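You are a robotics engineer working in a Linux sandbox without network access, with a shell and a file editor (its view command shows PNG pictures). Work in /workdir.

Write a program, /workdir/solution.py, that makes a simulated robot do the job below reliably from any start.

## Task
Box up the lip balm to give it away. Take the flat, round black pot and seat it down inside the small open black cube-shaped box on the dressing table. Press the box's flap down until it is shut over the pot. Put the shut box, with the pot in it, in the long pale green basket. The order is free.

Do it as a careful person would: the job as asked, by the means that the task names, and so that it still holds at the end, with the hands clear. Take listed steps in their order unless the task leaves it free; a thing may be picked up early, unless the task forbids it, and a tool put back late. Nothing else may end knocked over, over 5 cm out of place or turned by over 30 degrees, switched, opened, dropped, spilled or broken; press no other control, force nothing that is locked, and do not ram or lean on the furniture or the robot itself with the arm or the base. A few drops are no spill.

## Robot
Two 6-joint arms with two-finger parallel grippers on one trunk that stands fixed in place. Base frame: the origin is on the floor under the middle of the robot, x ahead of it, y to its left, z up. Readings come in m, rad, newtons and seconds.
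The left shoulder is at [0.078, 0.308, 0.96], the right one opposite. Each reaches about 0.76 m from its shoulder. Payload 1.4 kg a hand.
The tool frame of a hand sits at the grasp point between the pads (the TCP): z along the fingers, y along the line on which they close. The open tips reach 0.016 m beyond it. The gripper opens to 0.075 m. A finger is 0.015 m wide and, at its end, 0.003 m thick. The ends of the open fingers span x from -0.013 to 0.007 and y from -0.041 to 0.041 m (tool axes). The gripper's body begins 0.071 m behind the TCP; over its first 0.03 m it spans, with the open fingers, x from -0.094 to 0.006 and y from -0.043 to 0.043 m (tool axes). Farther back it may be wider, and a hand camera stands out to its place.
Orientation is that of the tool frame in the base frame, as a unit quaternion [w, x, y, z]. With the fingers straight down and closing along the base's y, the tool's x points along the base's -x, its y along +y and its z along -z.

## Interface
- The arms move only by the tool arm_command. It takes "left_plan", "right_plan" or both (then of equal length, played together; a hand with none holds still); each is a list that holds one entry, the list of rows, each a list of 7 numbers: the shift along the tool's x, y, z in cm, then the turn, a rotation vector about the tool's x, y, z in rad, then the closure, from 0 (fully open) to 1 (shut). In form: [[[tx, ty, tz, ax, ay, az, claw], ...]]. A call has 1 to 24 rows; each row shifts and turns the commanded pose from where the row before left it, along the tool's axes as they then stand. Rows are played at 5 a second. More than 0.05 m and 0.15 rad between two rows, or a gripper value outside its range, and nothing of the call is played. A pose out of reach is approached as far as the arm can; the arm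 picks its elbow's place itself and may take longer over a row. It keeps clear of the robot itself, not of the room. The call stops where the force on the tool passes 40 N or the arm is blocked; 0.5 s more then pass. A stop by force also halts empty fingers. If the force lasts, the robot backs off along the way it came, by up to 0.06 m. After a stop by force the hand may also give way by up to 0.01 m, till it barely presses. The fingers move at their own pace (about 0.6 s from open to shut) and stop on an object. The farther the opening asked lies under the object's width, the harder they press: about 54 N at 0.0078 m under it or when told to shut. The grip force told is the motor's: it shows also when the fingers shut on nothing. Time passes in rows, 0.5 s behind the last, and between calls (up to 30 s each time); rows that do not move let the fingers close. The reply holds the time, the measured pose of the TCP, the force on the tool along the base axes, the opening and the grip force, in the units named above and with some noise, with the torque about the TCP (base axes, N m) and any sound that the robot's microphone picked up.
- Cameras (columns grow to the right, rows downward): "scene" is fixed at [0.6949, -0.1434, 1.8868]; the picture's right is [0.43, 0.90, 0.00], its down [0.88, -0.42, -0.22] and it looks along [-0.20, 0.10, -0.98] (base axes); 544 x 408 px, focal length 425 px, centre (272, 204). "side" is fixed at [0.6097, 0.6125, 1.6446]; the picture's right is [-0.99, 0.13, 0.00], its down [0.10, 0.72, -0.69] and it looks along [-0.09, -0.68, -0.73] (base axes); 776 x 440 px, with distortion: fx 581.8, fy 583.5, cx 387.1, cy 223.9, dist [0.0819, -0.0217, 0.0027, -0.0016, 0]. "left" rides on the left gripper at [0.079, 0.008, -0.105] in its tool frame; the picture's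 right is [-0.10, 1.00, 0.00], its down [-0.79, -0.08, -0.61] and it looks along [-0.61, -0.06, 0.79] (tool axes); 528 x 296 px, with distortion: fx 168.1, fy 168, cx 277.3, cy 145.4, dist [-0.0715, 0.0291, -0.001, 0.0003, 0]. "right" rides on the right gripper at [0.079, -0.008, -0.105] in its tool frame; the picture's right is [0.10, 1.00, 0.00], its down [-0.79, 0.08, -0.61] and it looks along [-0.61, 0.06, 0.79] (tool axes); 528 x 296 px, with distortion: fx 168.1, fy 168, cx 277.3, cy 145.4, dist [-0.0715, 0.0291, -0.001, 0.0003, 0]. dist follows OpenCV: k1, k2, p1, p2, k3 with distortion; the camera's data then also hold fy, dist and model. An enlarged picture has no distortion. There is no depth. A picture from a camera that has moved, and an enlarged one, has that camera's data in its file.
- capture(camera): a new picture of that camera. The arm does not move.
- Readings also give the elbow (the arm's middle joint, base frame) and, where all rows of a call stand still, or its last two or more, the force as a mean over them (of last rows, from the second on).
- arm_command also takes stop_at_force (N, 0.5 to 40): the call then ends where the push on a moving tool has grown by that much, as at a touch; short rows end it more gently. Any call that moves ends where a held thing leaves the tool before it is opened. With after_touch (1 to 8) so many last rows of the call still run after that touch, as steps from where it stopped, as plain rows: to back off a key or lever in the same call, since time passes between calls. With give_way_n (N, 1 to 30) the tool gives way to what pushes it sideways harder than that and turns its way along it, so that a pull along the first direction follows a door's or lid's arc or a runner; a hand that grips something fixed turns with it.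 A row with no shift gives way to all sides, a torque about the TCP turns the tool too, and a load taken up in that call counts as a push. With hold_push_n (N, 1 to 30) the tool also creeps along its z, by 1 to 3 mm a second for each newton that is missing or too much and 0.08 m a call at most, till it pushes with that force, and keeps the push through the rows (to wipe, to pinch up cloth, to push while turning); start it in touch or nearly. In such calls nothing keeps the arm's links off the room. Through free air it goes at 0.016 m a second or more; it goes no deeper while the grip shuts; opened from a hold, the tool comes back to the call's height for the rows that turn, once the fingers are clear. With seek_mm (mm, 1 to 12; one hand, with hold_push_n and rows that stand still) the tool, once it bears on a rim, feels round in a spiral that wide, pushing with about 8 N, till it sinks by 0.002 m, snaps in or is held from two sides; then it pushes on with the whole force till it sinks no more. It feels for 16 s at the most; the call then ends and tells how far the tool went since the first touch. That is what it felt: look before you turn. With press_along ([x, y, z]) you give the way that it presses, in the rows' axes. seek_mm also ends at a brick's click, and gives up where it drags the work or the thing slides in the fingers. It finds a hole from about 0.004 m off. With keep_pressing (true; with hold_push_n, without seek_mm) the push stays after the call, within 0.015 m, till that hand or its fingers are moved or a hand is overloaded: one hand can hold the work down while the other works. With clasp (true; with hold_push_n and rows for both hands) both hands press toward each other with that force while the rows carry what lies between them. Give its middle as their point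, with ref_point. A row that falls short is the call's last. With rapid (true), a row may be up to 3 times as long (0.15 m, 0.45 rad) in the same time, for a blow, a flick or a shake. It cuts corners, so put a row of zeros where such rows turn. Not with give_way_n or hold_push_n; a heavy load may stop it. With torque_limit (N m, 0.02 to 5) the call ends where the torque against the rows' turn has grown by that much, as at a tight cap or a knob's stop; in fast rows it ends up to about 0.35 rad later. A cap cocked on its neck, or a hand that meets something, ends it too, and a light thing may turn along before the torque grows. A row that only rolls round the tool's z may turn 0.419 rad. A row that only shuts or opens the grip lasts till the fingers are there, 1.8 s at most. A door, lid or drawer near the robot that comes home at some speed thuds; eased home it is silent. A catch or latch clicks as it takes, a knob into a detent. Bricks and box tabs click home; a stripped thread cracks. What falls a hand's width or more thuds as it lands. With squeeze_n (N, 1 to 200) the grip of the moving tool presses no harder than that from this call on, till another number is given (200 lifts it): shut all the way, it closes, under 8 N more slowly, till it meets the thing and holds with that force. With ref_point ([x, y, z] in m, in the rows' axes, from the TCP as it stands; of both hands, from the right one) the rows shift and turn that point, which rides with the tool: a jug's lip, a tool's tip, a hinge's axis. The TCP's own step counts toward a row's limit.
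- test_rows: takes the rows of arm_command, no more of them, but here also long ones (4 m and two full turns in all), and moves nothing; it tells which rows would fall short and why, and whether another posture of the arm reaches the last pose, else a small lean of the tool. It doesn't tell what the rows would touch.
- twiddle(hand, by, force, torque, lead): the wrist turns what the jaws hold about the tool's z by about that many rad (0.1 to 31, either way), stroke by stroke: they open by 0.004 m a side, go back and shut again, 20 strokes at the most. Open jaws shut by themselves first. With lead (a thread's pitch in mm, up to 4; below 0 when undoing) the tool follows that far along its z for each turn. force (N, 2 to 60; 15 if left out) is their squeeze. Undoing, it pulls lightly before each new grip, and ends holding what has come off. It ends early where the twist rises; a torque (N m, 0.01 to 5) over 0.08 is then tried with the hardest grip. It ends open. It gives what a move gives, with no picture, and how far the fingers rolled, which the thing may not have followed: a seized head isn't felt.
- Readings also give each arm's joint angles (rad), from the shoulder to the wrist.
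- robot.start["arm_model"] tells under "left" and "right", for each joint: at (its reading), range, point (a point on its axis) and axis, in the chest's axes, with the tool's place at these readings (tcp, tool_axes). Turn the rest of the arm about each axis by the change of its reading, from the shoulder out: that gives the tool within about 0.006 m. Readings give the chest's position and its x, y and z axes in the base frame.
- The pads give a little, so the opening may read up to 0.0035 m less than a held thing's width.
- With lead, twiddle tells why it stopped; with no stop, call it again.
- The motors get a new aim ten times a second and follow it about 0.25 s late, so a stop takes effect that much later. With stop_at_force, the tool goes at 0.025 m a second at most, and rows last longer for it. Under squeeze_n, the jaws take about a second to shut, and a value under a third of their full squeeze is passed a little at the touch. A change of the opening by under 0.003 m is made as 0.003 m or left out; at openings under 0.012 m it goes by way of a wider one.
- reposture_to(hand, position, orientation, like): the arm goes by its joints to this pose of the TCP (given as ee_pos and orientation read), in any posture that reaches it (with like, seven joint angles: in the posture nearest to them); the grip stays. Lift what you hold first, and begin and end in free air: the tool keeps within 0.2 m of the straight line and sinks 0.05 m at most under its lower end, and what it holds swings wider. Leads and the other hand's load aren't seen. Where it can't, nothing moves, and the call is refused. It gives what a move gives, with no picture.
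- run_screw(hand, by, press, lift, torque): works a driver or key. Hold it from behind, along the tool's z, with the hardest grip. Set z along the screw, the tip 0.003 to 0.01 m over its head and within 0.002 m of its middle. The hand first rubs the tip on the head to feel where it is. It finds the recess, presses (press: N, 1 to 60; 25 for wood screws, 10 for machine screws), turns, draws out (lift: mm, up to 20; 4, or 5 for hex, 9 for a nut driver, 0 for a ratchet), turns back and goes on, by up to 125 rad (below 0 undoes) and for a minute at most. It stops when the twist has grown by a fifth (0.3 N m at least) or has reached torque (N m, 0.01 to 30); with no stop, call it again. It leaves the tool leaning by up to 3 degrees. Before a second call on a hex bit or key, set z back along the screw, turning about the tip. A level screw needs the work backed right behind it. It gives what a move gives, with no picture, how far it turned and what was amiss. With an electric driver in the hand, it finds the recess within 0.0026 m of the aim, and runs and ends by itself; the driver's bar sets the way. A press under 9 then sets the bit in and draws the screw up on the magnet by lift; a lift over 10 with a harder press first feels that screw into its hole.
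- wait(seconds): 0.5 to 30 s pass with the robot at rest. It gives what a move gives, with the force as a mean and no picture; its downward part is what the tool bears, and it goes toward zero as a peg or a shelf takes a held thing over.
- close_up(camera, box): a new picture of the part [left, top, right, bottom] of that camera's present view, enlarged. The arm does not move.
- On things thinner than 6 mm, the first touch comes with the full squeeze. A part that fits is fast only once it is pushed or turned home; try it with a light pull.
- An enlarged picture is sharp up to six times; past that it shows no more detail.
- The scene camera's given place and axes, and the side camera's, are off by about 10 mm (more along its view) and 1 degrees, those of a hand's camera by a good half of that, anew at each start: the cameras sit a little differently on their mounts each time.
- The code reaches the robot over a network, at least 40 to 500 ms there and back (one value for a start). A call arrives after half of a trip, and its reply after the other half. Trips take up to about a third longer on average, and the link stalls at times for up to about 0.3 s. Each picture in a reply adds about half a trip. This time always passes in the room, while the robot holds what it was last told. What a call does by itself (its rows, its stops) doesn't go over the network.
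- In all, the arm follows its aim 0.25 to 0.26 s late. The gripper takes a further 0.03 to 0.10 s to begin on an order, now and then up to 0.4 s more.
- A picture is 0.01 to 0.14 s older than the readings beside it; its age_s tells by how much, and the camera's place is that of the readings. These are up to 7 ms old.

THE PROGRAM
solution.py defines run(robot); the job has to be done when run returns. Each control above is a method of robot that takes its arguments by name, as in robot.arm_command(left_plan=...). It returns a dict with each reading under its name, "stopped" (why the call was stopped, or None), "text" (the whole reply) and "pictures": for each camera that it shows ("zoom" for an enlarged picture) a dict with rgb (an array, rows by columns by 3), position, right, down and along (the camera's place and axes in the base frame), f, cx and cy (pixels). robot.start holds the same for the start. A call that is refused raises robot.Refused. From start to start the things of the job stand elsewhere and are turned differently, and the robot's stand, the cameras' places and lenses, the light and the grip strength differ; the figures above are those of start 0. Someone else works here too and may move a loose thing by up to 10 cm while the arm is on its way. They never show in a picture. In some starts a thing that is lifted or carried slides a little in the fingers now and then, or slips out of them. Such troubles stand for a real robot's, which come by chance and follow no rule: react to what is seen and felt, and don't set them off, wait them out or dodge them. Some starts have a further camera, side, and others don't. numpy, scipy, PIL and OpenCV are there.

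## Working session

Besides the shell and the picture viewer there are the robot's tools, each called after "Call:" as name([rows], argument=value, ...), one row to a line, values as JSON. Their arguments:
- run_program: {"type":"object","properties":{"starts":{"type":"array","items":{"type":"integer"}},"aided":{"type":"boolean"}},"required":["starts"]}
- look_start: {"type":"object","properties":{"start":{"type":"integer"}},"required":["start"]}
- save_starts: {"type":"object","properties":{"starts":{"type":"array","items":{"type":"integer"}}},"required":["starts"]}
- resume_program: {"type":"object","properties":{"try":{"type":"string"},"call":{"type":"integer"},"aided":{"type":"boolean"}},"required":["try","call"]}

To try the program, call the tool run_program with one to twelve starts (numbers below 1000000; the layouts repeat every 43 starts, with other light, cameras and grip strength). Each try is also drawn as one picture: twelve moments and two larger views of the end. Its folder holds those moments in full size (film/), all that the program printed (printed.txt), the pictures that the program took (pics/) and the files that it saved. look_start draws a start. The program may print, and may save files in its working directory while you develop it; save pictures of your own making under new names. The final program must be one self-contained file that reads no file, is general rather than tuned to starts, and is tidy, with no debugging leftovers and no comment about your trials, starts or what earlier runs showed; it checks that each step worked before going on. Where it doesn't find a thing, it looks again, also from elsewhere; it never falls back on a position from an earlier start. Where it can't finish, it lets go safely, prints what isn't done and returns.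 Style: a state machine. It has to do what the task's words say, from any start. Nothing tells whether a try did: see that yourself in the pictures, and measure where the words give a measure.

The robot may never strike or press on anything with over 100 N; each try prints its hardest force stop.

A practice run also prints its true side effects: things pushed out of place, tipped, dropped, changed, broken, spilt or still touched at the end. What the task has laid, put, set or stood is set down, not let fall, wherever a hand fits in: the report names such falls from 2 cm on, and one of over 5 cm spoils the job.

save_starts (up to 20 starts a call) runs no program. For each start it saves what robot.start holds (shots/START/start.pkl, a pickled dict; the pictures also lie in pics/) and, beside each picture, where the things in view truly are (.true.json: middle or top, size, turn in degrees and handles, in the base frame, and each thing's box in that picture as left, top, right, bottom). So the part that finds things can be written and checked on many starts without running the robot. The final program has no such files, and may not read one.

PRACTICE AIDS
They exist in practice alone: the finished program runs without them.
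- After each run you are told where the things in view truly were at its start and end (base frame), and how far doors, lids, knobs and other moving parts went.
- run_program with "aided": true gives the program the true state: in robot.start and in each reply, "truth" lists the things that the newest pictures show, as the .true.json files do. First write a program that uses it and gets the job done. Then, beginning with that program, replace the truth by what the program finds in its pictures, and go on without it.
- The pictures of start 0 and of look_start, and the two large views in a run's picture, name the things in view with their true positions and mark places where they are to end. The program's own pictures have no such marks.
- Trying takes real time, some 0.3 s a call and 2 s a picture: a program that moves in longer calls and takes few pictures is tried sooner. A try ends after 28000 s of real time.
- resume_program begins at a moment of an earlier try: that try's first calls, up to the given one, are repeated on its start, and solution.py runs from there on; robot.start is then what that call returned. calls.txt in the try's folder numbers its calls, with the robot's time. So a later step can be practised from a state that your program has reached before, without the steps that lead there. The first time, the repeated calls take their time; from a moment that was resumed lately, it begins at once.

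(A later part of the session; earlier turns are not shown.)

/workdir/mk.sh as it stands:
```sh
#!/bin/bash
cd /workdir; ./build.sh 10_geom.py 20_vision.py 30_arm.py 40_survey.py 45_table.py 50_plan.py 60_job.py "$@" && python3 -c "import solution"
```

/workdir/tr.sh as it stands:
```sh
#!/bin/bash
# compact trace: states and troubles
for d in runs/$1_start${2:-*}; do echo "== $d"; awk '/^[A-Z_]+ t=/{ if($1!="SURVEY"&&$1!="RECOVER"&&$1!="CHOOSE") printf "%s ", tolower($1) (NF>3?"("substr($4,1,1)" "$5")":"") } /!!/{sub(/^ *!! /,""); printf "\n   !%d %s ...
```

Call:
run_program(starts=[4045,4017,4031,4080], aided=true)

```text
start 4045: the program ran to its end; ended at 324 s after 149 calls; force stops 0; side effects: none; picture: runs/035_start4045/film.png
truly, at the start (base frame, m): lip balm pot middle [0.63, 0.2, 0.764], turned -90.0 degrees; lip balm box middle [0.589, 0.0, 0.77], turned -32.0 degrees; lip balm box flap middle [0.603, 0.022, 0.813], turned to 105.0 degrees (shut 0.0, open 170.0); give away basket top [0.636, -0.353, 0.752], turned -97.0 degrees
truly, at the end (base frame, m): lip balm pot middle [0.634, -0.351, 0.766], turned -117.0 degrees; lip balm box middle [0.633, -0.351, 0.773], turned -95.0 degrees; lip balm box flap middle [0.633, -0.351, 0.794], turned to -0.0 degrees (shut 0.0, open 170.0); give away basket top [0.636, -0.353, 0.752], turned -97.0 degrees; slim liquid lipstick wand cap middle [0.26, 0.794, 0.652], turned -9.0 degrees; slim liquid lipstick wand cap middle [0.242, 0.796, 0.651], turned 17.0 degrees; slim liquid lipstick wand cap middle [0.21, 0.8, 0.652], turned 0.0 degrees; slim liquid lipstick wand cap middle [0.25, 0.807, 0.652], turned -47.0 degrees
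truly, parts that move: lip balm box flap turns from 0 (shut) to 170 (open) degrees: 105 at the start, -0 to 105 on the way, -0 at the end; lipstick carton flap turns from 0 (shut) to 170 (open) degrees: -0 at the start, -0 to -0 on the way, -0 at the end; lipstick carton flap turns from 0 (shut) to 170 (open) degrees: -0 at the start, -0 to -0 on the way, -0 at the end; lipstick carton flap turns from 0 (shut) to 170 (open) degrees: -0 at the start, -0 to -0 on the way, -0 at the end; right unit top drawer slides from 0 (shut) to 400 (open) mm: 0 at the start, 0 to 0 on the way, 0 at the end; cooler door turns from 0 (shut) to 115 (open) degrees: 0 at the start, 0 to 0 on the way, 0 at the end; parcel scale tare button slides from 0 (shut) to 2 (open) mm: -0 at the start, -0 to -0 on the way, -0 at the end; right unit second drawer slides from 0 (shut) to 400 (open) mm: 0 at the start, 0 to 0 on the way, 0 at the end
setbacks 1 moves 0 delivered True calls 149

start 4017: the program ran to its end; ended at 333 s after 152 calls; force stops 0; side effects: none; picture: runs/035_start4017/film.png
truly, at the start (base frame, m): lip balm pot middle [0.68, 0.2, 0.764], turned -90.0 degrees; lip balm box middle [0.763, -0.089, 0.77], turned -72.0 degrees; lip balm box flap middle [0.788, -0.081, 0.813], turned to 105.0 degrees (shut 0.0, open 170.0); give away basket top [0.738, -0.276, 0.752], turned -151.0 degrees
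truly, at the end (base frame, m): lip balm pot middle [0.674, -0.314, 0.766], turned 142.0 degrees; lip balm box middle [0.674, -0.314, 0.773], turned 131.0 degrees; lip balm box flap middle [0.674, -0.314, 0.794], turned to -0.0 degrees (shut 0.0, open 170.0); give away basket top [0.738, -0.276, 0.752], turned -151.0 degrees; slim liquid lipstick wand cap middle [0.292, 0.796, 0.651], turned 17.0 degrees; slim liquid lipstick wand cap middle [0.26, 0.8, 0.652], turned 0.0 degrees; slim liquid lipstick wand cap middle [0.31, 0.794, 0.652], turned -9.0 degrees; slim liquid lipstick wand cap middle [0.22, 0.803, 0.652], turned -32.0 degrees
truly, parts that move: lip balm box flap turns from 0 (shut) to 170 (open) degrees: 105 at the start, -0 to 105 on the way, -0 at the end; parcel scale tare button slides from 0 (shut) to 2 (open) mm: -0 at the start, -0 to -0 on the way, -0 at the end; lipstick carton flap turns from 0 (shut) to 170 (open) degrees: -0 at the start, -0 to -0 on the way, -0 at the end; right unit top drawer slides from 0 (shut) to 400 (open) mm: 0 at the start, 0 to 0 on the way, 0 at the end; lipstick carton flap turns from 0 (shut) to 170 (open) degrees: -0 at the start, -0 to -0 on the way, -0 at the end; lipstick carton flap turns from 0 (shut) to 170 (open) degrees: -0 at the start, -0 to -0 on the way, -0 at the end; cooler door turns from 0 (shut) to 115 (open) degrees: 0 at the start, 0 to 0 on the way, 0 at the end; right unit second drawer slides from 0 (shut) to 400 (open) mm: 0 at the start, 0 to 0 on the way, 0 at the end
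setbacks 0 moves 1 delivered True calls 152

start 4031: the program ran to its end; ended at 370 s after 184 calls; force stops 0; side effects: none; picture: runs/035_start4031/film.png
truly, at the start (base frame, m): lip balm pot middle [0.58, 0.2, 0.764], turned -90.0 degrees; lip balm box middle [0.55, -0.12, 0.77], turned 93.0 degrees; lip balm box flap middle [0.524, -0.122, 0.813], turned to 105.0 degrees (shut 0.0, open 170.0); give away basket top [0.681, -0.258, 0.752], turned 14.0 degrees; give away basket middle [0.681, -0.258, 0.778], turned 14.0 degrees; balm pot lid middle [0.58, 0.2, 0.774], turned -90.0 degrees; keep basket middle [0.58, 0.2, 0.778], turned -90.0 degrees
truly, at the end (base frame, m): lip balm pot middle [0.612, -0.278, 0.766], turned 136.0 degrees; lip balm box middle [0.613, -0.277, 0.773], turned 114.0 degrees; lip balm box flap middle [0.613, -0.277, 0.794], turned to -0.0 degrees (shut 0.0, open 170.0); give away basket top [0.681, -0.258, 0.752], turned 15.0 degrees; slim liquid lipstick wand cap middle [0.21, 0.794, 0.652], turned -9.0 degrees; slim liquid lipstick wand cap middle [0.192, 0.796, 0.651], turned 17.0 degrees; lip palette box middle [0.241, 0.769, 0.64], turned 123.0 degrees
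truly, parts that move: lip balm box flap turns from 0 (shut) to 170 (open) degrees: 105 at the start, -0 to 105.2 on the way, -0 at the end; parcel scale tare button slides from 0 (shut) to 2 (open) mm: -0 at the start, -0 to -0 on the way, -0 at the end; right unit top drawer slides from 0 (shut) to 400 (open) mm: 0 at the start, 0 to 0 on the way, 0 at the end; lipstick carton flap turns from 0 (shut) to 170 (open) degrees: -0 at the start, -0 to -0 on the way, -0 at the end; lipstick carton flap turns from 0 (shut) to 170 (open) degrees: -0 at the start, -0 to -0 on the way, -0 at the end; cooler door turns from 0 (shut) to 115 (open) degrees: 0 at the start, 0 to 0 on the way, 0 at the end; right unit second drawer slides from 0 (shut) to 400 (open) mm: 0 at the start, 0 to 0 on the way, 0 at the end
setbacks 2 moves 1 delivered True calls 184

start 4080: the program ran to its end; ended at 287 s after 147 calls; force stops 0; side effects: none; picture: runs/035_start4080/film.png
truly, at the start (base frame, m): lip balm pot middle [0.63, 0.15, 0.764], turned -90.0 degrees; lip balm box middle [0.549, -0.182, 0.77], turned 118.0 degrees; lip balm box flap middle [0.526, -0.194, 0.813], turned to 105.0 degrees (shut 0.0, open 170.0); give away basket top [0.755, -0.34, 0.752], turned 44.0 degrees
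truly, at the end (base frame, m): lip balm pot middle [0.7, -0.393, 0.766], turned 166.0 degrees; lip balm box middle [0.699, -0.394, 0.773], turned 144.0 degrees; lip balm box flap middle [0.699, -0.394, 0.794], turned to 0.0 degrees (shut 0.0, open 170.0); give away basket top [0.755, -0.34, 0.752], turned 44.0 degrees; slim liquid lipstick wand cap middle [0.242, 0.746, 0.651], turned 17.0 degrees; slim liquid lipstick wand cap middle [0.26, 0.744, 0.652], turned -9.0 degrees; slim liquid lipstick wand cap middle [0.21, 0.75, 0.652], turned 0.0 degrees; slim liquid lipstick wand cap middle [0.25, 0.757, 0.652], turned -47.0 degrees; slim liquid lipstick wand cap middle [0.17, 0.753, 0.652], turned -32.0 degrees; slim liquid lipstick wand cap middle [0.22, 0.762, 0.652], turned 35.0 degrees; slim liquid lipstick wand cap middle [0.236, 0.768, 0.652], turned -83.0 degrees; lip palette box middle [0.291, 0.719, 0.64], turned 123.0 degrees; short liquid lipstick wand cap middle [0.185, 0.754, 0.64], turned 19.0 degrees; slim liquid lipstick wand cap middle [0.26, 0.78, 0.652], turned -41.0 degrees; slim liquid lipstick wand cap middle [0.243, 0.781, 0.652], turned 32.0 degrees; slim liquid lipstick wand cap middle [0.294, 0.779, 0.65], turned 50.0 degrees
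truly, parts that move: lip balm box flap turns from 0 (shut) to 170 (open) degrees: 105 at the start, -0 to 105.1 on the way, 0 at the end; right unit top drawer slides from 0 (shut) to 400 (open) mm: 0 at the start, 0 to 0 on the way, 0 at the end; lipstick carton flap turns from 0 (shut) to 170 (open) degrees: -0 at the start, -0 to -0 on the way, -0 at the end; lipstick carton flap turns from 0 (shut) to 170 (open) degrees: -0 at the start, -0 to -0 on the way, -0 at the end; lipstick carton flap turns from 0 (shut) to 170 (open) degrees: -0 at the start, -0 to -0 on the way, -0 at the end; parcel scale tare button slides from 0 (shut) to 2 (open) mm: -0 at the start, -0 to -0 on the way, -0 at the end; cooler door turns from 0 (shut) to 115 (open) degrees: 0 at the start, 0 to 0 on the way, 0 at the end; right unit second drawer slides from 0 (shut) to 400 (open) mm: 0 at the start, 0 to 0 on the way, 0 at the end
setbacks 0 moves 1 delivered True calls 147
```

```bash
cd /workdir && ./tr.sh 035; for d in runs/035_*; do echo == $d; grep -E "FORCED|take box|!!|set_down|let_go|slid \[" $d/out.txt | sed -e 's/pot=([^)]*) //' | cut -c1-175; done
```

```text
== runs/035_start4017
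get_bearings move_box(r 11.4) fetch_pot(l 0.2) seat_pot shut_flap(r 0.6) deliver(r 4.3) finish Done: the pot is in the shut box, and the box is in the green basket.
== runs/035_start4031
get_bearings move_box(r 5.3) 
   !37 Trouble in feel_load: the box has slid too far in the fingers
move_box(r 5.1) fetch_pot(l 0.6) seat_pot shut_flap(r 0.0) deliver(r 1.8) 
   !138 Trouble in feel_load: the box has slid too far in the fingers
deliver(r 1.8) finish Done: the pot is in the shut box, and the box is in the green basket.
== runs/035_start4045
get_bearings move_box(r 4.4) 
   !41 Trouble in feel_load: the box has slid too far in the fingers
fetch_pot(l 3.9) seat_pot shut_flap(l 0.5) deliver(r 0.4) finish Done: the pot is in the shut box, and the box is in the green basket.
== runs/035_start4080
get_bearings move_box(r 7.0) fetch_pot(l 0.2) seat_pot shut_flap(r 0.1) deliver(r 2.4) finish Done: the pot is in the shut box, and the box is in the green basket.
== runs/035_start4017
  take box 106 cost 11.4 w 43 spare 28 p60 sw2 tip [-15.   0.  32.]
  FORCED slide 0.034640077075353756 0.038901440203049274
      slid [ 3.9 -0.1  2.2 -0.6 -0.8  0.3] tip [-17.9  -0.1  32.7] pitch 59 w 41.8 box=([0.764, -0.089, 0.797], -71.0, 2) flap=105.0
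  set_down [585. -20. 750.] p59 sw-61 cost 8.1 tilt 0
  let_go at [585.8 -19.9 751.1] in box [-0.  -0.   1.1]
      slid [-0.7 -0.3  1.3  0.1  0.1 -0. ] tip [ 0.4  0.3 12.6] pitch 40 w 36.0 box=([0.597, -0.023, 0.77], -121.0, 0) flap=105.0
      slid [-0.3  0.1  0.1  0.2  0.1 -0. ] tip [ 0.7  0.3 12.5] pitch 40 w 36.0 box=([0.597, -0.023, 0.77], -121.0, 0) flap=105.0
  let_go at [584.6 -17.4 779.4] in box [-0.7  1.9 29.4]
  take box 0 cost 3.2 w 43 spare 28 p50 sw32 tip [ 0.  8. 32.]
  FORCED slide 0.030918794913902065 0.03723930697280545
      slid [ 2.   1.8 -2.6 -4.6 -1.8 -2.8] tip [-1.   2.7 33.9] pitch 54 w 42.4 box=([0.599, -0.022, 0.77], -123.0, 0) flap=-0.0
      slid [-0.4  0.3  0.   0.1  0.2  0.6] tip [-0.7  2.5 33.9] pitch 54 w 42.4 box=([0.681, -0.313, 0.847], 130.0, 7) flap=-0.0
  set_down [ 664.9 -307.2  752. ] p49 sw-51 cost 1.9 tilt -5
  let_go at [ 665.  -304.3  753.2] in box [ 0.  -0.   1.2]
== runs/035_start4031
  take box 105 cost 5.3 w 43 spare 28 p20 sw-17 tip [ 0.  0. 18.]
  FORCED slide 0.018508569369405436 0.035679667999777974
  !! Trouble in feel_load: the box has slid too far in the fingers
  set_down [ 564.9 -110.3  750. ] p19 sw-17 cost 0.1 tilt 0
  let_go at [ 568.1 -111.   749.7] in box [ 0.   0.  -0.3]
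  take box 105 cost 5.1 w 43 spare 28 p20 sw-17 tip [ 0.  0. 18.]
      slid [-1.6  0.  -1.4 -0.  -0.1  0. ] tip [ 0.7 -0.  20.7] pitch 20 w 42.1 box=([0.547, -0.12, 0.797], 94.0, 1) flap=105.0
  set_down [525. -40. 750.] p20 sw91 cost 4.8 tilt 0
  let_go at [528.7 -39.4 750.2] in box [-0.   0.   0.2]
      slid [-0.6 -0.1  1.2 -0.1 -0.5 -0. ] tip [-1.4  0.1 11.1] pitch 44 w 36.1 box=([0.514, -0.051, 0.77], -149.0, 0) flap=105.1
      slid [-0.1 -0.2 -0.1  0.2  0.1 -0. ] tip [-1.3  0.3 11.1] pitch 44 w 36.1 box=([0.514, -0.051, 0.77], -149.0, 0) flap=105.1
  let_go at [528.9 -39.  780.7] in box [-1.6  1.3 30.7]
  take box 0 cost 1.8 w 43 spare 28 p35 sw1 tip [ 0.  0. 26.]
  FORCED slide 0.025596953123278303 0.037097753845344236
  !! Trouble in feel_load: the box has slid too far in the fingers
  set_down [528.7 -37.5 750. ] p34 sw1 cost 0.0 tilt 0
  let_go at [527.7 -38.6 749.6] in box [ 0.  -0.  -0.4]
  take box 0 cost 1.9 w 43 spare 28 p35 sw2 tip [ 0.  0. 26.]
      slid [-0.1  1.   0.   0.1  0.2 -0. ] tip [-0.  -1.  25.6] pitch 35 w 42.6 box=([0.51, -0.049, 0.798], -149.0, 1) flap=0.0
      slid [ 0.1  0.1 -0.1  0.1 -0.1 -0.1] tip [-0.  -1.  25.7] pitch 35 w 42.6 box=([0.615, -0.274, 0.843], 113.0, 5) flap=-0.0
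  set_down [ 627.2 -270.   752. ] p35 sw-70 cost 1.5 tilt 0
  let_go at [ 631.7 -269.   752.8] in box [ 0.  -0.   0.8]
== runs/035_start4045
  take box 105 cost 4.4 w 43 spare 28 p40 sw30 tip [ 0.  0. 18.]
  FORCED slide 0.015977234055647365 0.033152952677296225
  !! Trouble in feel_load: the box has slid too far in the fingers
  set_down [630. -20. 750.] p34 sw4 cost 0.3 tilt 0
  let_go at [630.7 -19.9 752.7] in box [-0.   0.   2.7]
      slid [-1.2 -0.2  1.3  0.1 -0.8  0. ] tip [ 0.5  0.2 11.9] pitch 49 w 36.5 box=([0.583, -0.016, 0.77], -59.0, 0) flap=105.0
      slid [-0.2  0.2  0.   0.1  0.   0. ] tip [ 0.7  0.  11.9] pitch 49 w 36.5 box=([0.583, -0.016, 0.77], -59.0, 0) flap=105.0
  let_go at [623.9 -24.5 781.4] in box [-0.2 -1.1 31.4]
  take box 0 cost 0.4 w 43 spare 28 p35 sw5 tip [ 0.  0. 26.]
  FORCED slide 0.026384612869284795 0.0349528646699469
      slid [ 3.7 -0.5 -4.3  0.  -1.7 -2.1] tip [-3.4  0.4 30.8] pitch 33 w 42.7 box=([0.577, -0.019, 0.779], -59.0, 0) flap=0.2
      slid [ 0.8  0.4 -0.5 -0.  -1.   1. ] tip [-3.7  0.1 31.3] pitch 32 w 42.7 box=([0.632, -0.365, 0.839], -95.0, 3) flap=0.2
  set_down [ 679.6 -371.3  752. ] p32 sw0 cost 0.0 tilt 0
  let_go at [ 679.9 -367.4  752.3] in box [ 0.  -0.   0.3]
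== runs/035_start4080
  take box 105 cost 7.0 w 1 spare 28 p30 sw-75 tip [-21.1   0.   29. ]
      slid [-0.6 -0.9  1.   0.2 -0.3 -0.3] tip [-20.9  -0.3  25. ] pitch 30 w 0.7 box=([0.546, -0.183, 0.798], 118.0, 1) flap=105.0
  set_down [555. -60. 750.] p30 sw17 cost 3.6 tilt 0
  let_go at [558.9 -58.4 756.4] in box [ 0.  -0.   6.4]
      slid [-0.6 -0.5  0.8  0.   0.1  0. ] tip [ 2.   0.5 13.8] pitch 41 w 36.0 box=([0.558, -0.051, 0.77], -135.0, 0) flap=105.1
      slid [-0.1  0.1 -2.3 -0.2 -0.3  0. ] tip [ 2.2  0.3 16.1] pitch 41 w 36.0 box=([0.558, -0.051, 0.77], -135.0, 0) flap=105.1
  let_go at [555.7 -61.1 775.1] in box [-2.2  0.1 25.1]
  take box 0 cost 2.7 w 43 spare 28 p50 sw20 tip [ 0.  8. 32.]
  FORCED slide 0.03207211315733405 0.03813603516795486
      slid [ 0.2  0.8 -4.3  1.1 -0.3 -0.2] tip [-0.   8.8 36.2] pitch 49 w 42.5 box=([0.558, -0.05, 0.77], -135.0, 0) flap=-0.0
      slid [-0.2  0.5 -0.3 -0.2  0.2  0.3] tip [ 0.1  8.1 36.5] pitch 49 w 42.5 box=([0.705, -0.394, 0.835], 144.0, 3) flap=-0.0
  set_down [ 702.  -408.2  752. ] p49 sw-27 cost 0.6 tilt 0
  let_go at [ 701.3 -405.7  752.4] in box [ 0.  -0.   0.4]
```

```bash
cd /workdir && ./mk.sh && awk 'length>120{print FILENAME": "FNR": "length}' solution.py; grep -c -E "DEV|pickle|truth|FORCED" solution.py; diff solution_031.py solution.py; cp solution.py solution_036.py; cp -r src src_036; python3 -c "print([ (s,s%43) for s in range(5001,5001+12*11,11)])"
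```

```text
0
753c753
<     squeezes, give, pivots = (22,), (0.001, 0.001, 0.005, 0.01, 0.01), ()
---
>     squeezes, firm_depth, give, pivots = (22,), 0.003, (0.001, 0.001, 0.005, 0.01, 0.01), ()
781c781
<     squeezes, give, pivots = (7.5, 13), (0.005, 0.005, 0.005, 0.06, 0.06), (-0.15, 0.15, -0.3, 0.3)
---
>     squeezes, firm_depth, give, pivots = (7.5, 13), 0.012, (0.005, 0.005, 0.005, 0.06, 0.06), (-0.15, 0.15, -0.3, 0.3)
1261a1262
>                 print(f"Setback: {trouble}.")
1435,1438c1436,1444
<             thing = self.load.thing
<             self.load.arm.rise(0.03)
<             plan = cheapest(self.planner.put_back(way, thing.pose, self.blocks(thing)) for way in self.ways_held())
<             self.set_down(self.feasible(plan, f"put the {thing.name} back"), BASKET_HOVER, LET_GO)
---
>             arm, thing, _, held = self.load
>             plans = [self.planner.put_back(way, thing.pose, self.blocks(thing)) for way in self.ways_held()]
>             plan = self.feasible(cheapest(plans), f"put the {thing.name} back")
>             x, y, z = (arm.pose @ held)[:3, 3] - plan.goal[:3, 3]
>             # A load that is still over its place is lifted no further, as the hold on it may be poor.
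>             in_place = np.hypot(x, y) < 0.015 and abs(wrap(yaw_of(arm.pose @ held) - yaw_of(plan.goal))) < 0.3
>             if not in_place:
>                 arm.rise(0.03)
>             self.set_down(plan, max(z, 0) if in_place else BASKET_HOVER, LET_GO)
1617c1623,1624
<         slid = held @ upright(0, 0, np.arange(-0.012, 0.0085, 0.001), 0)
---
>         depth = max(thing.top - tip_height(inverse(held)), 0.012)
>         slid = held @ upright(0, 0, np.arange(0.008, -depth, -0.001), 0)
1620c1627
<         fits = [fit_from(pose) for pose in [*slid[2::5], *pivoted]]
---
>         fits = [fit_from(pose) for pose in [*slid[3::5], *pivoted]]
1639c1646,1647
<         if not 0.005 < tip_height(inverse(found.pose)) < thing.top - 0.003:
---
>         was, now = (tip_height(inverse(pose)) for pose in (held, found.pose))
>         if not 0.005 < now < np.clip(was + 0.006, thing.top - thing.firm_depth, thing.top - 0.003):
[(5001, 13), (5012, 24), (5023, 35), (5034, 3), (5045, 14), (5056, 25), (5067, 36), (5078, 4), (5089, 15), (5100, 26), (5111, 37), (5122, 5)]
```

Call:
run_program(starts=[5001,5012,5023,5034,5045,5056,5067,5078,5089,5100,5111,5122], aided=false)

```text
start 5001: the program ran to its end; ended at 268 s after 120 calls; force stops 0; side effects: none; picture: runs/036_start5001/film.png
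truly, at the start (base frame, m): lip balm pot middle [0.63, 0.2, 0.764], turned -90.0 degrees; lip balm box middle [0.554, 0.003, 0.77], turned -51.0 degrees; lip balm box flap middle [0.574, 0.02, 0.813], turned to 105.0 degrees (shut 0.0, open 170.0); give away basket top [0.573, -0.212, 0.752], turned 94.0 degrees; give away basket middle [0.573, -0.212, 0.778], turned 94.0 degrees; slim liquid lipstick wand cap middle [0.26, 0.794, 0.652], turned -9.0 degrees; slim liquid lipstick wand cap middle [0.242, 0.796, 0.651], turned 17.0 degrees
truly, at the end (base frame, m): lip balm pot middle [0.578, -0.265, 0.766], turned -169.0 degrees; lip balm box middle [0.579, -0.264, 0.773], turned -176.0 degrees; lip balm box flap middle [0.579, -0.264, 0.794], turned to -0.0 degrees (shut 0.0, open 170.0); give away basket top [0.573, -0.212, 0.752], turned 94.0 degrees; slim liquid lipstick wand cap middle [0.242, 0.796, 0.651], turned 17.0 degrees; slim liquid lipstick wand cap middle [0.26, 0.794, 0.652], turned -9.0 degrees; slim liquid lipstick wand cap middle [0.21, 0.8, 0.652], turned 0.0 degrees; slim liquid lipstick wand cap middle [0.25, 0.807, 0.652], turned -47.0 degrees; balm pot lid middle [0.578, -0.265, 0.776], turned -169.0 degrees; slim liquid lipstick wand cap middle [0.17, 0.803, 0.652], turned -32.0 degrees; lip palette box middle [0.291, 0.769, 0.64], turned 123.0 degrees
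truly, parts that move: lip balm box flap turns from 0 (shut) to 170 (open) degrees: 105 at the start, -0 to 105.6 on the way, -0 at the end; lipstick carton flap turns from 0 (shut) to 170 (open) degrees: -0 at the start, -0 to -0 on the way, -0 at the end; lipstick carton flap turns from 0 (shut) to 170 (open) degrees: -0 at the start, -0 to -0 on the way, -0 at the end; lipstick twist barrel turns from 0 (shut) to 360 (open) degrees: -0 at the start, -0 to -0 on the way, -0 at the end; lipstick carton flap turns from 0 (shut) to 170 (open) degrees: -0 at the start, -0 to -0 on the way, -0 at the end; lipstick twist barrel turns from 0 (shut) to 360 (open) degrees: -0 at the start, -0 to -0 on the way, -0 at the end; lipstick twist barrel turns from 0 (shut) to 360 (open) degrees: -0 at the start, -0 to -0 on the way, -0 at the end; right unit top drawer slides from 0 (shut) to 400 (open) mm: 0 at the start, 0 to 0 on the way, 0 at the end
Done: the pot is in the shut box, and the box is in the green basket.

start 5012: the program ran to its end; ended at 268 s after 129 calls; force stops 0; side effects: none; picture: runs/036_start5012/film.png
truly, at the start (base frame, m): lip balm pot middle [0.68, 0.15, 0.764], turned -90.0 degrees; lip balm box middle [0.66, -0.064, 0.77], turned -155.0 degrees; lip balm box flap middle [0.671, -0.088, 0.813], turned to 105.0 degrees (shut 0.0, open 170.0); give away basket top [0.758, -0.336, 0.752], turned 41.0 degrees; slim liquid lipstick wand cap middle [0.292, 0.746, 0.651], turned 17.0 degrees; slim liquid lipstick wand cap middle [0.31, 0.744, 0.652], turned -9.0 degrees; slim liquid lipstick wand cap middle [0.26, 0.75, 0.652], turned 0.0 degrees; slim liquid lipstick wand cap middle [0.3, 0.757, 0.652], turned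 -47.0 degrees; slim liquid lipstick wand cap middle [0.22, 0.753, 0.652], turned -32.0 degrees; slim liquid lipstick wand cap middle [0.27, 0.762, 0.652], turned 35.0 degrees; lip palette box middle [0.341, 0.719, 0.64], turned 123.0 degrees; slim liquid lipstick wand cap middle [0.286, 0.768, 0.652], turned -83.0 degrees; short liquid lipstick wand cap middle [0.235, 0.754, 0.64], turned 19.0 degrees
truly, at the end (base frame, m): lip balm pot middle [0.701, -0.387, 0.766], turned -176.0 degrees; lip balm box middle [0.702, -0.387, 0.773], turned 143.0 degrees; lip balm box flap middle [0.702, -0.387, 0.794], turned to -0.0 degrees (shut 0.0, open 170.0); give away basket top [0.758, -0.336, 0.752], turned 41.0 degrees; slim liquid lipstick wand cap middle [0.26, 0.75, 0.652], turned 0.0 degrees; slim liquid lipstick wand cap middle [0.292, 0.746, 0.651], turned 17.0 degrees; slim liquid lipstick wand cap middle [0.31, 0.744, 0.652], turned -9.0 degrees; slim liquid lipstick wand cap middle [0.22, 0.753, 0.652], turned -32.0 degrees; slim liquid lipstick wand cap middle [0.3, 0.757, 0.652], turned -47.0 degrees; slim liquid lipstick wand cap middle [0.27, 0.762, 0.652], turned 35.0 degrees; slim liquid lipstick wand cap middle [0.286, 0.768, 0.652], turned -83.0 degrees; short liquid lipstick wand cap middle [0.235, 0.754, 0.64], turned 19.0 degrees; lip palette box middle [0.341, 0.719, 0.64], turned 123.0 degrees; slim liquid lipstick wand cap middle [0.293, 0.781, 0.652], turned 32.0 degrees; slim liquid lipstick wand cap middle [0.267, 0.776, 0.645], turned 13.0 degrees; slim liquid lipstick wand cap middle [0.31, 0.78, 0.652], turned -41.0 degrees
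truly, parts that move: lip balm box flap turns from 0 (shut) to 170 (open) degrees: 105 at the start, -0 to 105.7 on the way, -0 at the end; lipstick carton flap turns from 0 (shut) to 170 (open) degrees: -0 at the start, -0 to -0 on the way, -0 at the end; lipstick carton flap turns from 0 (shut) to 170 (open) degrees: -0 at the start, -0 to -0 on the way, -0 at the end; lipstick carton flap turns from 0 (shut) to 170 (open) degrees: -0 at the start, -0 to -0 on the way, -0 at the end; parcel scale tare button slides from 0 (shut) to 2 (open) mm: -0 at the start, -0 to -0 on the way, -0 at the end; right unit top drawer slides from 0 (shut) to 400 (open) mm: 0 at the start, 0 to 0 on the way, 0 at the end; cooler door turns from 0 (shut) to 115 (open) degrees: 0 at the start, 0 to 0 on the way, 0 at the end; right unit second drawer slides from 0 (shut) to 400 (open) mm: 0 at the start, 0 to 0 on the way, 0 at the end
Done: the pot is in the shut box, and the box is in the green basket.

start 5023: the program ran to its end; ended at 237 s after 99 calls; force stops 0; side effects: none; picture: runs/036_start5023/film.png
truly, at the start (base frame, m): lip balm pot middle [0.58, 0.25, 0.764], turned -90.0 degrees; lip balm box middle [0.572, 0.075, 0.77], turned -123.0 degrees; lip balm box flap middle [0.594, 0.061, 0.813], turned to 105.0 degrees (shut 0.0, open 170.0); give away basket top [0.597, -0.119, 0.752], turned -156.0 degrees; give away basket middle [0.597, -0.119, 0.778], turned -156.0 degrees
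truly, at the end (base frame, m): lip balm pot middle [0.534, -0.151, 0.766], turned 126.0 degrees; lip balm box middle [0.532, -0.15, 0.773], turned 114.0 degrees; lip balm box flap middle [0.532, -0.15, 0.794], turned to -0.0 degrees (shut 0.0, open 170.0); give away basket top [0.597, -0.12, 0.752], turned -156.0 degrees
truly, parts that move: lip balm box flap turns from 0 (shut) to 170 (open) degrees: 105 at the start, -0 to 105 on the way, -0 at the end; lipstick carton flap turns from 0 (shut) to 170 (open) degrees: -0 at the start, -0 to -0 on the way, -0 at the end; lipstick carton flap turns from 0 (shut) to 170 (open) degrees: -0 at the start, -0 to -0 on the way, -0 at the end; parcel scale tare button slides from 0 (shut) to 2 (open) mm: -0 at the start, -0 to -0 on the way, -0 at the end; right unit top drawer slides from 0 (shut) to 400 (open) mm: 0 at the start, 0 to 0 on the way, 0 at the end; right unit second drawer slides from 0 (shut) to 400 (open) mm: 0 at the start, 0 to 0 on the way, 0 at the end
Done: the pot is in the shut box, and the box is in the green basket.

start 5034: the program ran to its end; ended at 303 s after 133 calls; force stops 0; side effects: none; picture: runs/036_start5034/film.png
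truly, at the start (base frame, m): lip balm pot middle [0.63, 0.2, 0.764], turned -90.0 degrees; lip balm box middle [0.589, 0.0, 0.77], turned -32.0 degrees; lip balm box flap middle [0.603, 0.022, 0.813], turned to 105.0 degrees (shut 0.0, open 170.0); give away basket top [0.636, -0.353, 0.752], turned -97.0 degrees
truly, at the end (base frame, m): lip balm pot middle [0.629, -0.38, 0.766], turned 176.0 degrees; lip balm box middle [0.629, -0.38, 0.773], turned 173.0 degrees; lip balm box flap middle [0.629, -0.38, 0.794], turned to -0.0 degrees (shut 0.0, open 170.0); give away basket top [0.636, -0.353, 0.752], turned -97.0 degrees; slim liquid lipstick wand cap middle [0.26, 0.794, 0.652], turned -9.0 degrees; slim liquid lipstick wand cap middle [0.242, 0.796, 0.651], turned 17.0 degrees; slim liquid lipstick wand cap middle [0.21, 0.8, 0.652], turned 0.0 degrees
truly, parts that move: lip balm box flap turns from 0 (shut) to 170 (open) degrees: 105 at the start, -0 to 105.1 on the way, -0 at the end; lipstick carton flap turns from 0 (shut) to 170 (open) degrees: -0 at the start, -0 to -0 on the way, -0 at the end; lipstick carton flap turns from 0 (shut) to 170 (open) degrees: -0 at the start, -0 to -0 on the way, -0 at the end; parcel scale tare button slides from 0 (shut) to 2 (open) mm: -0 at the start, -0 to -0 on the way, -0 at the end; right unit top drawer slides from 0 (shut) to 400 (open) mm: 0 at the start, 0 to 0 on the way, 0 at the end; cooler door turns from 0 (shut) to 115 (open) degrees: 0 at the start, 0 to 0 on the way, 0 at the end; right unit second drawer slides from 0 (shut) to 400 (open) mm: 0 at the start, 0 to 0 on the way, 0 at the end
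Done: the pot is in the shut box, and the box is in the green basket.

start 5045: the program ran to its end; ended at 322 s after 123 calls; force stops 0; side effects: none; picture: runs/036_start5045/film.png
truly, at the start (base frame, m): lip balm pot middle [0.63, 0.25, 0.764], turned -90.0 degrees; lip balm box middle [0.625, 0.05, 0.77], turned -45.0 degrees; lip balm box flap middle [0.644, 0.069, 0.813], turned to 105.0 degrees (shut 0.0, open 170.0); give away basket top [0.684, -0.161, 0.752], turned -173.0 degrees; give away basket middle [0.684, -0.161, 0.778], turned -173.0 degrees
truly, at the end (base frame, m): lip balm pot middle [0.613, -0.172, 0.766], turned -163.0 degrees; lip balm box middle [0.611, -0.171, 0.773], turned -173.0 degrees; lip balm box flap middle [0.611, -0.171, 0.794], turned to -0.0 degrees (shut 0.0, open 170.0); give away basket top [0.684, -0.161, 0.752], turned -173.0 degrees
truly, parts that move: lip balm box flap turns from 0 (shut) to 170 (open) degrees: 105 at the start, -0 to 105.3 on the way, -0 at the end; lipstick carton flap turns from 0 (shut) to 170 (open) degrees: -0 at the start, -0 to -0 on the way, -0 at the end; lipstick carton flap turns from 0 (shut) to 170 (open) degrees: -0 at the start, -0 to -0 on the way, -0 at the end; parcel scale tare button slides from 0 (shut) to 2 (open) mm: -0 at the start, -0 to -0 on the way, -0 at the end; right unit top drawer slides from 0 (shut) to 400 (open) mm: 0 at the start, 0 to 0 on the way, 0 at the end; cooler door turns from 0 (shut) to 115 (open) degrees: 0 at the start, 0 to 0 on the way, 0 at the end; right unit second drawer slides from 0 (shut) to 400 (open) mm: 0 at the start, 0 to 0 on the way, 0 at the end
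Done: the pot is in the shut box, and the box is in the green basket.

start 5056: the program ran to its end; ended at 386 s after 161 calls; force stops 0; side effects: none; picture: runs/036_start5056/film.png
truly, at the start (base frame, m): lip balm pot middle [0.68, 0.15, 0.764], turned -90.0 degrees; lip balm box middle [0.623, -0.072, 0.77], turned -76.0 degrees; lip balm box flap middle [0.649, -0.066, 0.813], turned to 105.0 degrees (shut 0.0, open 170.0); give away basket top [0.739, -0.401, 0.752], turned -42.0 degrees; slim liquid lipstick wand cap middle [0.292, 0.746, 0.651], turned 17.0 degrees; slim liquid lipstick wand cap middle [0.31, 0.744, 0.652], turned -9.0 degrees; slim liquid lipstick wand cap middle [0.26, 0.75, 0.652], turned 0.0 degrees; slim liquid lipstick wand cap middle [0.3, 0.757, 0.652], turned -47.0 degrees; slim liquid lipstick wand cap middle [0.22, 0.753, 0.652], turned -32.0 degrees; lip palette box middle [0.341, 0.719, 0.64], turned 123.0 degrees; slim liquid lipstick wand cap middle [0.27, 0.762, 0.652], turned 35.0 degrees; slim liquid lipstick wand cap middle [0.286, 0.768, 0.652], turned -83.0 degrees
truly, at the end (base frame, m): lip balm pot middle [0.685, -0.353, 0.766], turned -129.0 degrees; lip balm box middle [0.687, -0.353, 0.773], turned -142.0 degrees; lip balm box flap middle [0.687, -0.353, 0.794], turned to -0.0 degrees (shut 0.0, open 170.0); give away basket top [0.741, -0.402, 0.752], turned -43.0 degrees; slim liquid lipstick wand cap middle [0.26, 0.75, 0.652], turned 0.0 degrees; slim liquid lipstick wand cap middle [0.292, 0.746, 0.651], turned 17.0 degrees; slim liquid lipstick wand cap middle [0.31, 0.744, 0.652], turned -9.0 degrees; slim liquid lipstick wand cap middle [0.22, 0.753, 0.652],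 turned -32.0 degrees; slim liquid lipstick wand cap middle [0.3, 0.757, 0.652], turned -47.0 degrees; slim liquid lipstick wand cap middle [0.27, 0.762, 0.652], turned 35.0 degrees; slim liquid lipstick wand cap middle [0.286, 0.768, 0.652], turned -83.0 degrees; short liquid lipstick wand cap middle [0.235, 0.754, 0.64], turned 19.0 degrees; lip palette box middle [0.341, 0.719, 0.64], turned 123.0 degrees; slim liquid lipstick wand cap middle [0.293, 0.781, 0.652], turned 32.0 degrees; slim liquid lipstick wand cap middle [0.267, 0.776, 0.645], turned 13.0 degrees; slim liquid lipstick wand cap middle [0.31, 0.78, 0.652], turned -41.0 degrees
truly, parts that move: lip balm box flap turns from 0 (shut) to 170 (open) degrees: 105 at the start, -0 to 105 on the way, -0 at the end; lipstick carton flap turns from 0 (shut) to 170 (open) degrees: -0 at the start, -0 to -0 on the way, -0 at the end; lipstick carton flap turns from 0 (shut) to 170 (open) degrees: -0 at the start, -0 to -0 on the way, -0 at the end; lipstick carton flap turns from 0 (shut) to 170 (open) degrees: -0 at the start, -0 to -0 on the way, -0 at the end; right unit top drawer slides from 0 (shut) to 400 (open) mm: 0 at the start, 0 to 0 on the way, 0 at the end; cooler door turns from 0 (shut) to 115 (open) degrees: 0 at the start, 0 to 0 on the way, 0 at the end; parcel scale tare button slides from 0 (shut) to 2 (open) mm: -0 at the start, -0 to -0 on the way, -0 at the end; right unit second drawer slides from 0 (shut) to 400 (open) mm: 0 at the start, 0 to 0 on the way, 0 at the end
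Setback: the left arm was stopped: stopped in row 7 (left hand): the held thing left the tool; the commanded pose is now the measured one.
Done: the pot is in the shut box, and the box is in the green basket.

start 5067: the program ran to its end; ended at 207 s after 104 calls; force stops 0; side effects: none; picture: runs/036_start5067/film.png
truly, at the start (base frame, m): lip balm pot middle [0.58, 0.25, 0.764], turned -90.0 degrees; lip balm box middle [0.542, -0.01, 0.77], turned 84.0 degrees; lip balm box flap middle [0.516, -0.007, 0.813], turned to 105.0 degrees (shut 0.0, open 170.0); give away basket top [0.702, -0.191, 0.752], turned -3.0 degrees; balm pot lid middle [0.58, 0.25, 0.774], turned -90.0 degrees; keep basket middle [0.58, 0.25, 0.778], turned -90.0 degrees
truly, at the end (base frame, m): lip balm pot middle [0.63, -0.189, 0.766], turned -82.0 degrees; lip balm box middle [0.628, -0.188, 0.773], turned 87.0 degrees; lip balm box flap middle [0.628, -0.188, 0.794], turned to 0.0 degrees (shut 0.0, open 170.0); give away basket top [0.702, -0.191, 0.752], turned -3.0 degrees
truly, parts that move: lip balm box flap turns from 0 (shut) to 170 (open) degrees: 105 at the start, -0 to 105 on the way, 0 at the end; lipstick carton flap turns from 0 (shut) to 170 (open) degrees: -0 at the start, -0 to -0 on the way, -0 at the end; lipstick carton flap turns from 0 (shut) to 170 (open) degrees: -0 at the start, -0 to -0 on the way, -0 at the end; parcel scale tare button slides from 0 (shut) to 2 (open) mm: -0 at the start, -0 to -0 on the way, -0 at the end; lipstick carton flap turns from 0 (shut) to 170 (open) degrees: -0 at the start, -0 to -0 on the way, -0 at the end; right unit top drawer slides from 0 (shut) to 400 (open) mm: 0 at the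 start, 0 to 0 on the way, 0 at the end; cooler door turns from 0 (shut) to 115 (open) degrees: 0 at the start, 0 to 0 on the way, 0 at the end; right unit second drawer slides from 0 (shut) to 400 (open) mm: 0 at the start, 0 to 0 on the way, 0 at the end
Done: the pot is in the shut box, and the box is in the green basket.

start 5078: the program ran to its end; ended at 211 s after 112 calls; force stops 0; side effects: none; picture: runs/036_start5078/film.png
truly, at the start (base frame, m): lip balm pot middle [0.63, 0.25, 0.764], turned -90.0 degrees; lip balm box middle [0.557, 0.004, 0.77], turned -114.0 degrees; lip balm box flap middle [0.581, -0.007, 0.813], turned to 105.0 degrees (shut 0.0, open 170.0); give away basket top [0.714, -0.15, 0.752], turned 131.0 degrees; balm pot lid middle [0.63, 0.25, 0.774], turned -90.0 degrees; keep basket middle [0.63, 0.25, 0.778], turned -90.0 degrees
truly, at the end (base frame, m): lip balm pot middle [0.665, -0.092, 0.766], turned -141.0 degrees; lip balm box middle [0.666, -0.093, 0.773], turned -138.0 degrees; lip balm box flap middle [0.666, -0.093, 0.794], turned to -0.0 degrees (shut 0.0, open 170.0); give away basket top [0.714, -0.15, 0.752], turned 131.0 degrees
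truly, parts that move: lip balm box flap turns from 0 (shut) to 170 (open) degrees: 105 at the start, -0 to 105 on the way, -0 at the end; lipstick carton flap turns from 0 (shut) to 170 (open) degrees: -0 at the start, -0 to -0 on the way, -0 at the end; lipstick carton flap turns from 0 (shut) to 170 (open) degrees: -0 at the start, -0 to -0 on the way, -0 at the end; parcel scale tare button slides from 0 (shut) to 2 (open) mm: -0 at the start, -0 to -0 on the way, -0 at the end; right unit top drawer slides from 0 (shut) to 400 (open) mm: 0 at the start, 0 to 0 on the way, 0 at the end; cooler door turns from 0 (shut) to 115 (open) degrees: 0 at the start, 0 to 0 on the way, 0 at the end; right unit second drawer slides from 0 (shut) to 400 (open) mm: 0 at the start, 0 to 0 on the way, 0 at the end
Done: the pot is in the shut box, and the box is in the green basket.

start 5089: the program ran to its end; ended at 480 s after 189 calls; force stops 0; side effects: none; picture: runs/036_start5089/film.png
truly, at the start (base frame, m): lip balm pot middle [0.58, 0.2, 0.764], turned -90.0 degrees; lip balm box middle [0.627, -0.034, 0.77], turned 75.0 degrees; lip balm box flap middle [0.602, -0.027, 0.813], turned to 105.0 degrees (shut 0.0, open 170.0); give away basket top [0.555, -0.277, 0.752], turned -37.0 degrees; give away basket middle [0.555, -0.277, 0.778], turned -37.0 degrees
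truly, at the end (base frame, m): lip balm pot middle [0.496, -0.234, 0.766], turned -107.0 degrees; lip balm box middle [0.497, -0.233, 0.773], turned -127.0 degrees; lip balm box flap middle [0.497, -0.233, 0.794], turned to 0.0 degrees (shut 0.0, open 170.0); give away basket top [0.555, -0.277, 0.752], turned -37.0 degrees; balm pot lid middle [0.496, -0.234, 0.776], turned -107.0 degrees; slim liquid lipstick wand cap middle [0.21, 0.794, 0.652], turned -9.0 degrees; give away basket middle [0.555, -0.277, 0.778], turned -37.0 degrees; slim liquid lipstick wand cap middle [0.192, 0.796, 0.651], turned 17.0 degrees; slim liquid lipstick wand cap middle [0.2, 0.807, 0.652], turned -47.0 degrees; slim liquid lipstick wand cap middle [0.16, 0.8, 0.652], turned 0.0 degrees; lip palette box middle [0.241, 0.769, 0.64], turned 123.0 degrees; slim liquid lipstick wand cap middle [0.17, 0.812, 0.652], turned 35.0 degrees; slim liquid lipstick wand cap middle [0.186, 0.818, 0.652], turned -83.0 degrees; slim liquid lipstick wand cap middle [0.12, 0.803, 0.652], turned -32.0 degrees
truly, parts that move: lip balm box flap turns from 0 (shut) to 170 (open) degrees: 105 at the start, -0 to 105.1 on the way, 0 at the end; parcel scale tare button slides from 0 (shut) to 2 (open) mm: -0 at the start, -0 to -0 on the way, -0 at the end; lipstick carton flap turns from 0 (shut) to 170 (open) degrees: -0 at the start, -0 to -0 on the way, -0 at the end; lipstick carton flap turns from 0 (shut) to 170 (open) degrees: -0 at the start, -0 to -0 on the way, -0 at the end; lipstick carton flap turns from 0 (shut) to 170 (open) degrees: -0 at the start, -0 to -0 on the way, -0 at the end; right unit top drawer slides from 0 (shut) to 400 (open) mm: 0 at the start, 0 to 0 on the way, 0 at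 the end; right unit second drawer slides from 0 (shut) to 400 (open) mm: 0 at the start, 0 to 0 on the way, 0 at the end
Setback: the right arm was stopped: stopped in row 7 (right hand): the held thing left the tool; the commanded pose is now the measured one.
Done: the pot is in the shut box, and the box is in the green basket.

start 5100: the program ran to its end; ended at 227 s after 105 calls; force stops 0; side effects: none; picture: runs/036_start5100/film.png
truly, at the start (base frame, m): lip balm pot middle [0.58, 0.25, 0.764], turned -90.0 degrees; lip balm box middle [0.548, 0.002, 0.77], turned -163.0 degrees; lip balm box flap middle [0.556, -0.023, 0.813], turned to 105.0 degrees (shut 0.0, open 170.0); give away basket top [0.677, -0.222, 0.752], turned -56.0 degrees; give away basket middle [0.677, -0.222, 0.778], turned -56.0 degrees; balm pot lid middle [0.58, 0.25, 0.774], turned -90.0 degrees; keep basket middle [0.58, 0.25, 0.778], turned -90.0 degrees
truly, at the end (base frame, m): lip balm pot middle [0.646, -0.181, 0.766], turned -130.0 degrees; lip balm box middle [0.646, -0.181, 0.773], turned -147.0 degrees; lip balm box flap middle [0.646, -0.181, 0.794], turned to 0.0 degrees (shut 0.0, open 170.0); give away basket top [0.677, -0.222, 0.752], turned -56.0 degrees
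truly, parts that move: lip balm box flap turns from 0 (shut) to 170 (open) degrees: 105 at the start, -0 to 105 on the way, 0 at the end; lipstick carton flap turns from 0 (shut) to 170 (open) degrees: -0 at the start, -0 to -0 on the way, -0 at the end; lipstick carton flap turns from 0 (shut) to 170 (open) degrees: -0 at the start, -0 to -0 on the way, -0 at the end; lipstick carton flap turns from 0 (shut) to 170 (open) degrees: -0 at the start, -0 to -0 on the way, -0 at the end; parcel scale tare button slides from 0 (shut) to 2 (open) mm: -0 at the start, -0 to -0 on the way, -0 at the end; right unit top drawer slides from 0 (shut) to 400 (open) mm: 0 at the start, 0 to 0 on the way, 0 at the end; cooler door turns from 0 (shut) to 115 (open) degrees: 0 at the start, 0 to 0 on the way, 0 at the end; right unit second drawer slides from 0 (shut) to 400 (open) mm: 0 at the start, 0 to 0 on the way, 0 at the end
Done: the pot is in the shut box, and the box is in the green basket.

start 5111: the program ran to its end; ended at 205 s after 104 calls; force stops 0; side effects: none; picture: runs/036_start5111/film.png
truly, at the start (base frame, m): lip balm pot middle [0.63, 0.15, 0.764], turned -90.0 degrees; lip balm box middle [0.528, -0.143, 0.77], turned -144.0 degrees; lip balm box flap middle [0.543, -0.164, 0.813], turned to 105.0 degrees (shut 0.0, open 170.0); give away basket top [0.719, -0.315, 0.752], turned -160.0 degrees; give away basket middle [0.719, -0.315, 0.778], turned -160.0 degrees; slim liquid lipstick wand cap middle [0.26, 0.744, 0.652], turned -9.0 degrees; slim liquid lipstick wand cap middle [0.242, 0.746, 0.651], turned 17.0 degrees
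truly, at the end (base frame, m): lip balm pot middle [0.652, -0.342, 0.766], turned 137.0 degrees; lip balm box middle [0.651, -0.342, 0.773], turned 121.0 degrees; lip balm box flap middle [0.651, -0.342, 0.794], turned to -0.0 degrees (shut 0.0, open 170.0); give away basket top [0.72, -0.315, 0.752], turned -160.0 degrees; slim liquid lipstick wand cap middle [0.26, 0.744, 0.652], turned -9.0 degrees; slim liquid lipstick wand cap middle [0.242, 0.746, 0.651], turned 17.0 degrees; slim liquid lipstick wand cap middle [0.21, 0.75, 0.652], turned 0.0 degrees; slim liquid lipstick wand cap middle [0.25, 0.757, 0.652], turned -47.0 degrees; slim liquid lipstick wand cap middle [0.22, 0.762, 0.652], turned 35.0 degrees; lip palette box middle [0.291, 0.719, 0.64], turned 123.0 degrees; slim liquid lipstick wand cap middle [0.17, 0.753, 0.652], turned -32.0 degrees; slim liquid lipstick wand cap middle [0.236, 0.768, 0.652], turned -83.0 degrees; short liquid lipstick wand cap middle [0.185, 0.754, 0.64], turned 19.0 degrees; slim liquid lipstick wand cap middle [0.26, 0.78, 0.652], turned -41.0 degrees; slim liquid lipstick wand cap middle [0.243, 0.781, 0.652], turned 32.0 degrees; slim liquid lipstick wand cap middle [0.294, 0.779, 0.65], turned 50.0 degrees
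truly, parts that move: lip balm box flap turns from 0 (shut) to 170 (open) degrees: 105 at the start, -0 to 105.2 on the way, -0 at the end; lipstick carton flap turns from 0 (shut) to 170 (open) degrees: -0 at the start, -0 to -0 on the way, -0 at the end; lipstick carton flap turns from 0 (shut) to 170 (open) degrees: -0 at the start, -0 to -0 on the way, -0 at the end; right unit top drawer slides from 0 (shut) to 400 (open) mm: 0 at the start, 0 to 0 on the way, 0 at the end; parcel scale tare button slides from 0 (shut) to 2 (open) mm: -0 at the start, -0 to -0 on the way, -0 at the end; cooler door turns from 0 (shut) to 115 (open) degrees: 0 at the start, 0 to 0 on the way, 0 at the end; right unit second drawer slides from 0 (shut) to 400 (open) mm: 0 at the start, 0 to 0 on the way, 0 at the end
Done: the pot is in the shut box, and the box is in the green basket.

start 5122: the program ran to its end; ended at 387 s after 171 calls; force stops 0; side effects: none; picture: runs/036_start5122/film.png
truly, at the start (base frame, m): lip balm pot middle [0.63, 0.2, 0.764], turned -90.0 degrees; lip balm box middle [0.69, -0.082, 0.77], turned -6.0 degrees; lip balm box flap middle [0.693, -0.056, 0.813], turned to 105.0 degrees (shut 0.0, open 170.0); give away basket top [0.642, -0.265, 0.752], turned 12.0 degrees; give away basket middle [0.642, -0.265, 0.778], turned 12.0 degrees
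truly, at the end (base frame, m): lip balm pot middle [0.573, -0.282, 0.766], turned 108.0 degrees; lip balm box middle [0.572, -0.281, 0.773], turned 102.0 degrees; lip balm box flap middle [0.572, -0.281, 0.794], turned to -0.0 degrees (shut 0.0, open 170.0); give away basket top [0.642, -0.265, 0.752], turned 12.0 degrees; slim liquid lipstick wand cap middle [0.242, 0.796, 0.651], turned 17.0 degrees; slim liquid lipstick wand cap middle [0.26, 0.794, 0.652], turned -9.0 degrees; balm pot lid middle [0.573, -0.282, 0.776], turned 108.0 degrees; slim liquid lipstick wand cap middle [0.21, 0.8, 0.652], turned 0.0 degrees; slim liquid lipstick wand cap middle [0.25, 0.807, 0.652], turned -47.0 degrees; slim liquid lipstick wand cap middle [0.17, 0.803, 0.652], turned -32.0 degrees; lip palette box middle [0.291, 0.769, 0.64], turned 123.0 degrees; slim liquid lipstick wand cap middle [0.22, 0.812, 0.652], turned 35.0 degrees
truly, parts that move: lip balm box flap turns from 0 (shut) to 170 (open) degrees: 105 at the start, -0 to 105.2 on the way, -0 at the end; parcel scale tare button slides from 0 (shut) to 2 (open) mm: -0 at the start, -0 to -0 on the way, -0 at the end; right unit top drawer slides from 0 (shut) to 400 (open) mm: 0 at the start, 0 to 0 on the way, 0 at the end; lipstick carton flap turns from 0 (shut) to 170 (open) degrees: -0 at the start, -0 to -0 on the way, -0 at the end; lipstick carton flap turns from 0 (shut) to 170 (open) degrees: -0 at the start, -0 to -0 on the way, -0 at the end; lipstick carton flap turns from 0 (shut) to 170 (open) degrees: -0 at the start, -0 to -0 on the way, -0 at the end; cooler door turns from 0 (shut) to 115 (open) degrees: 0 at the start, 0 to 0 on the way, 0 at the end; right unit second drawer slides from 0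 (shut) to 400 (open) mm: 0 at the start, 0 to 0 on the way, 0 at the end
Setback: the right camera does not find the box.
Done: the pot is in the shut box, and the box is in the green basket.
```

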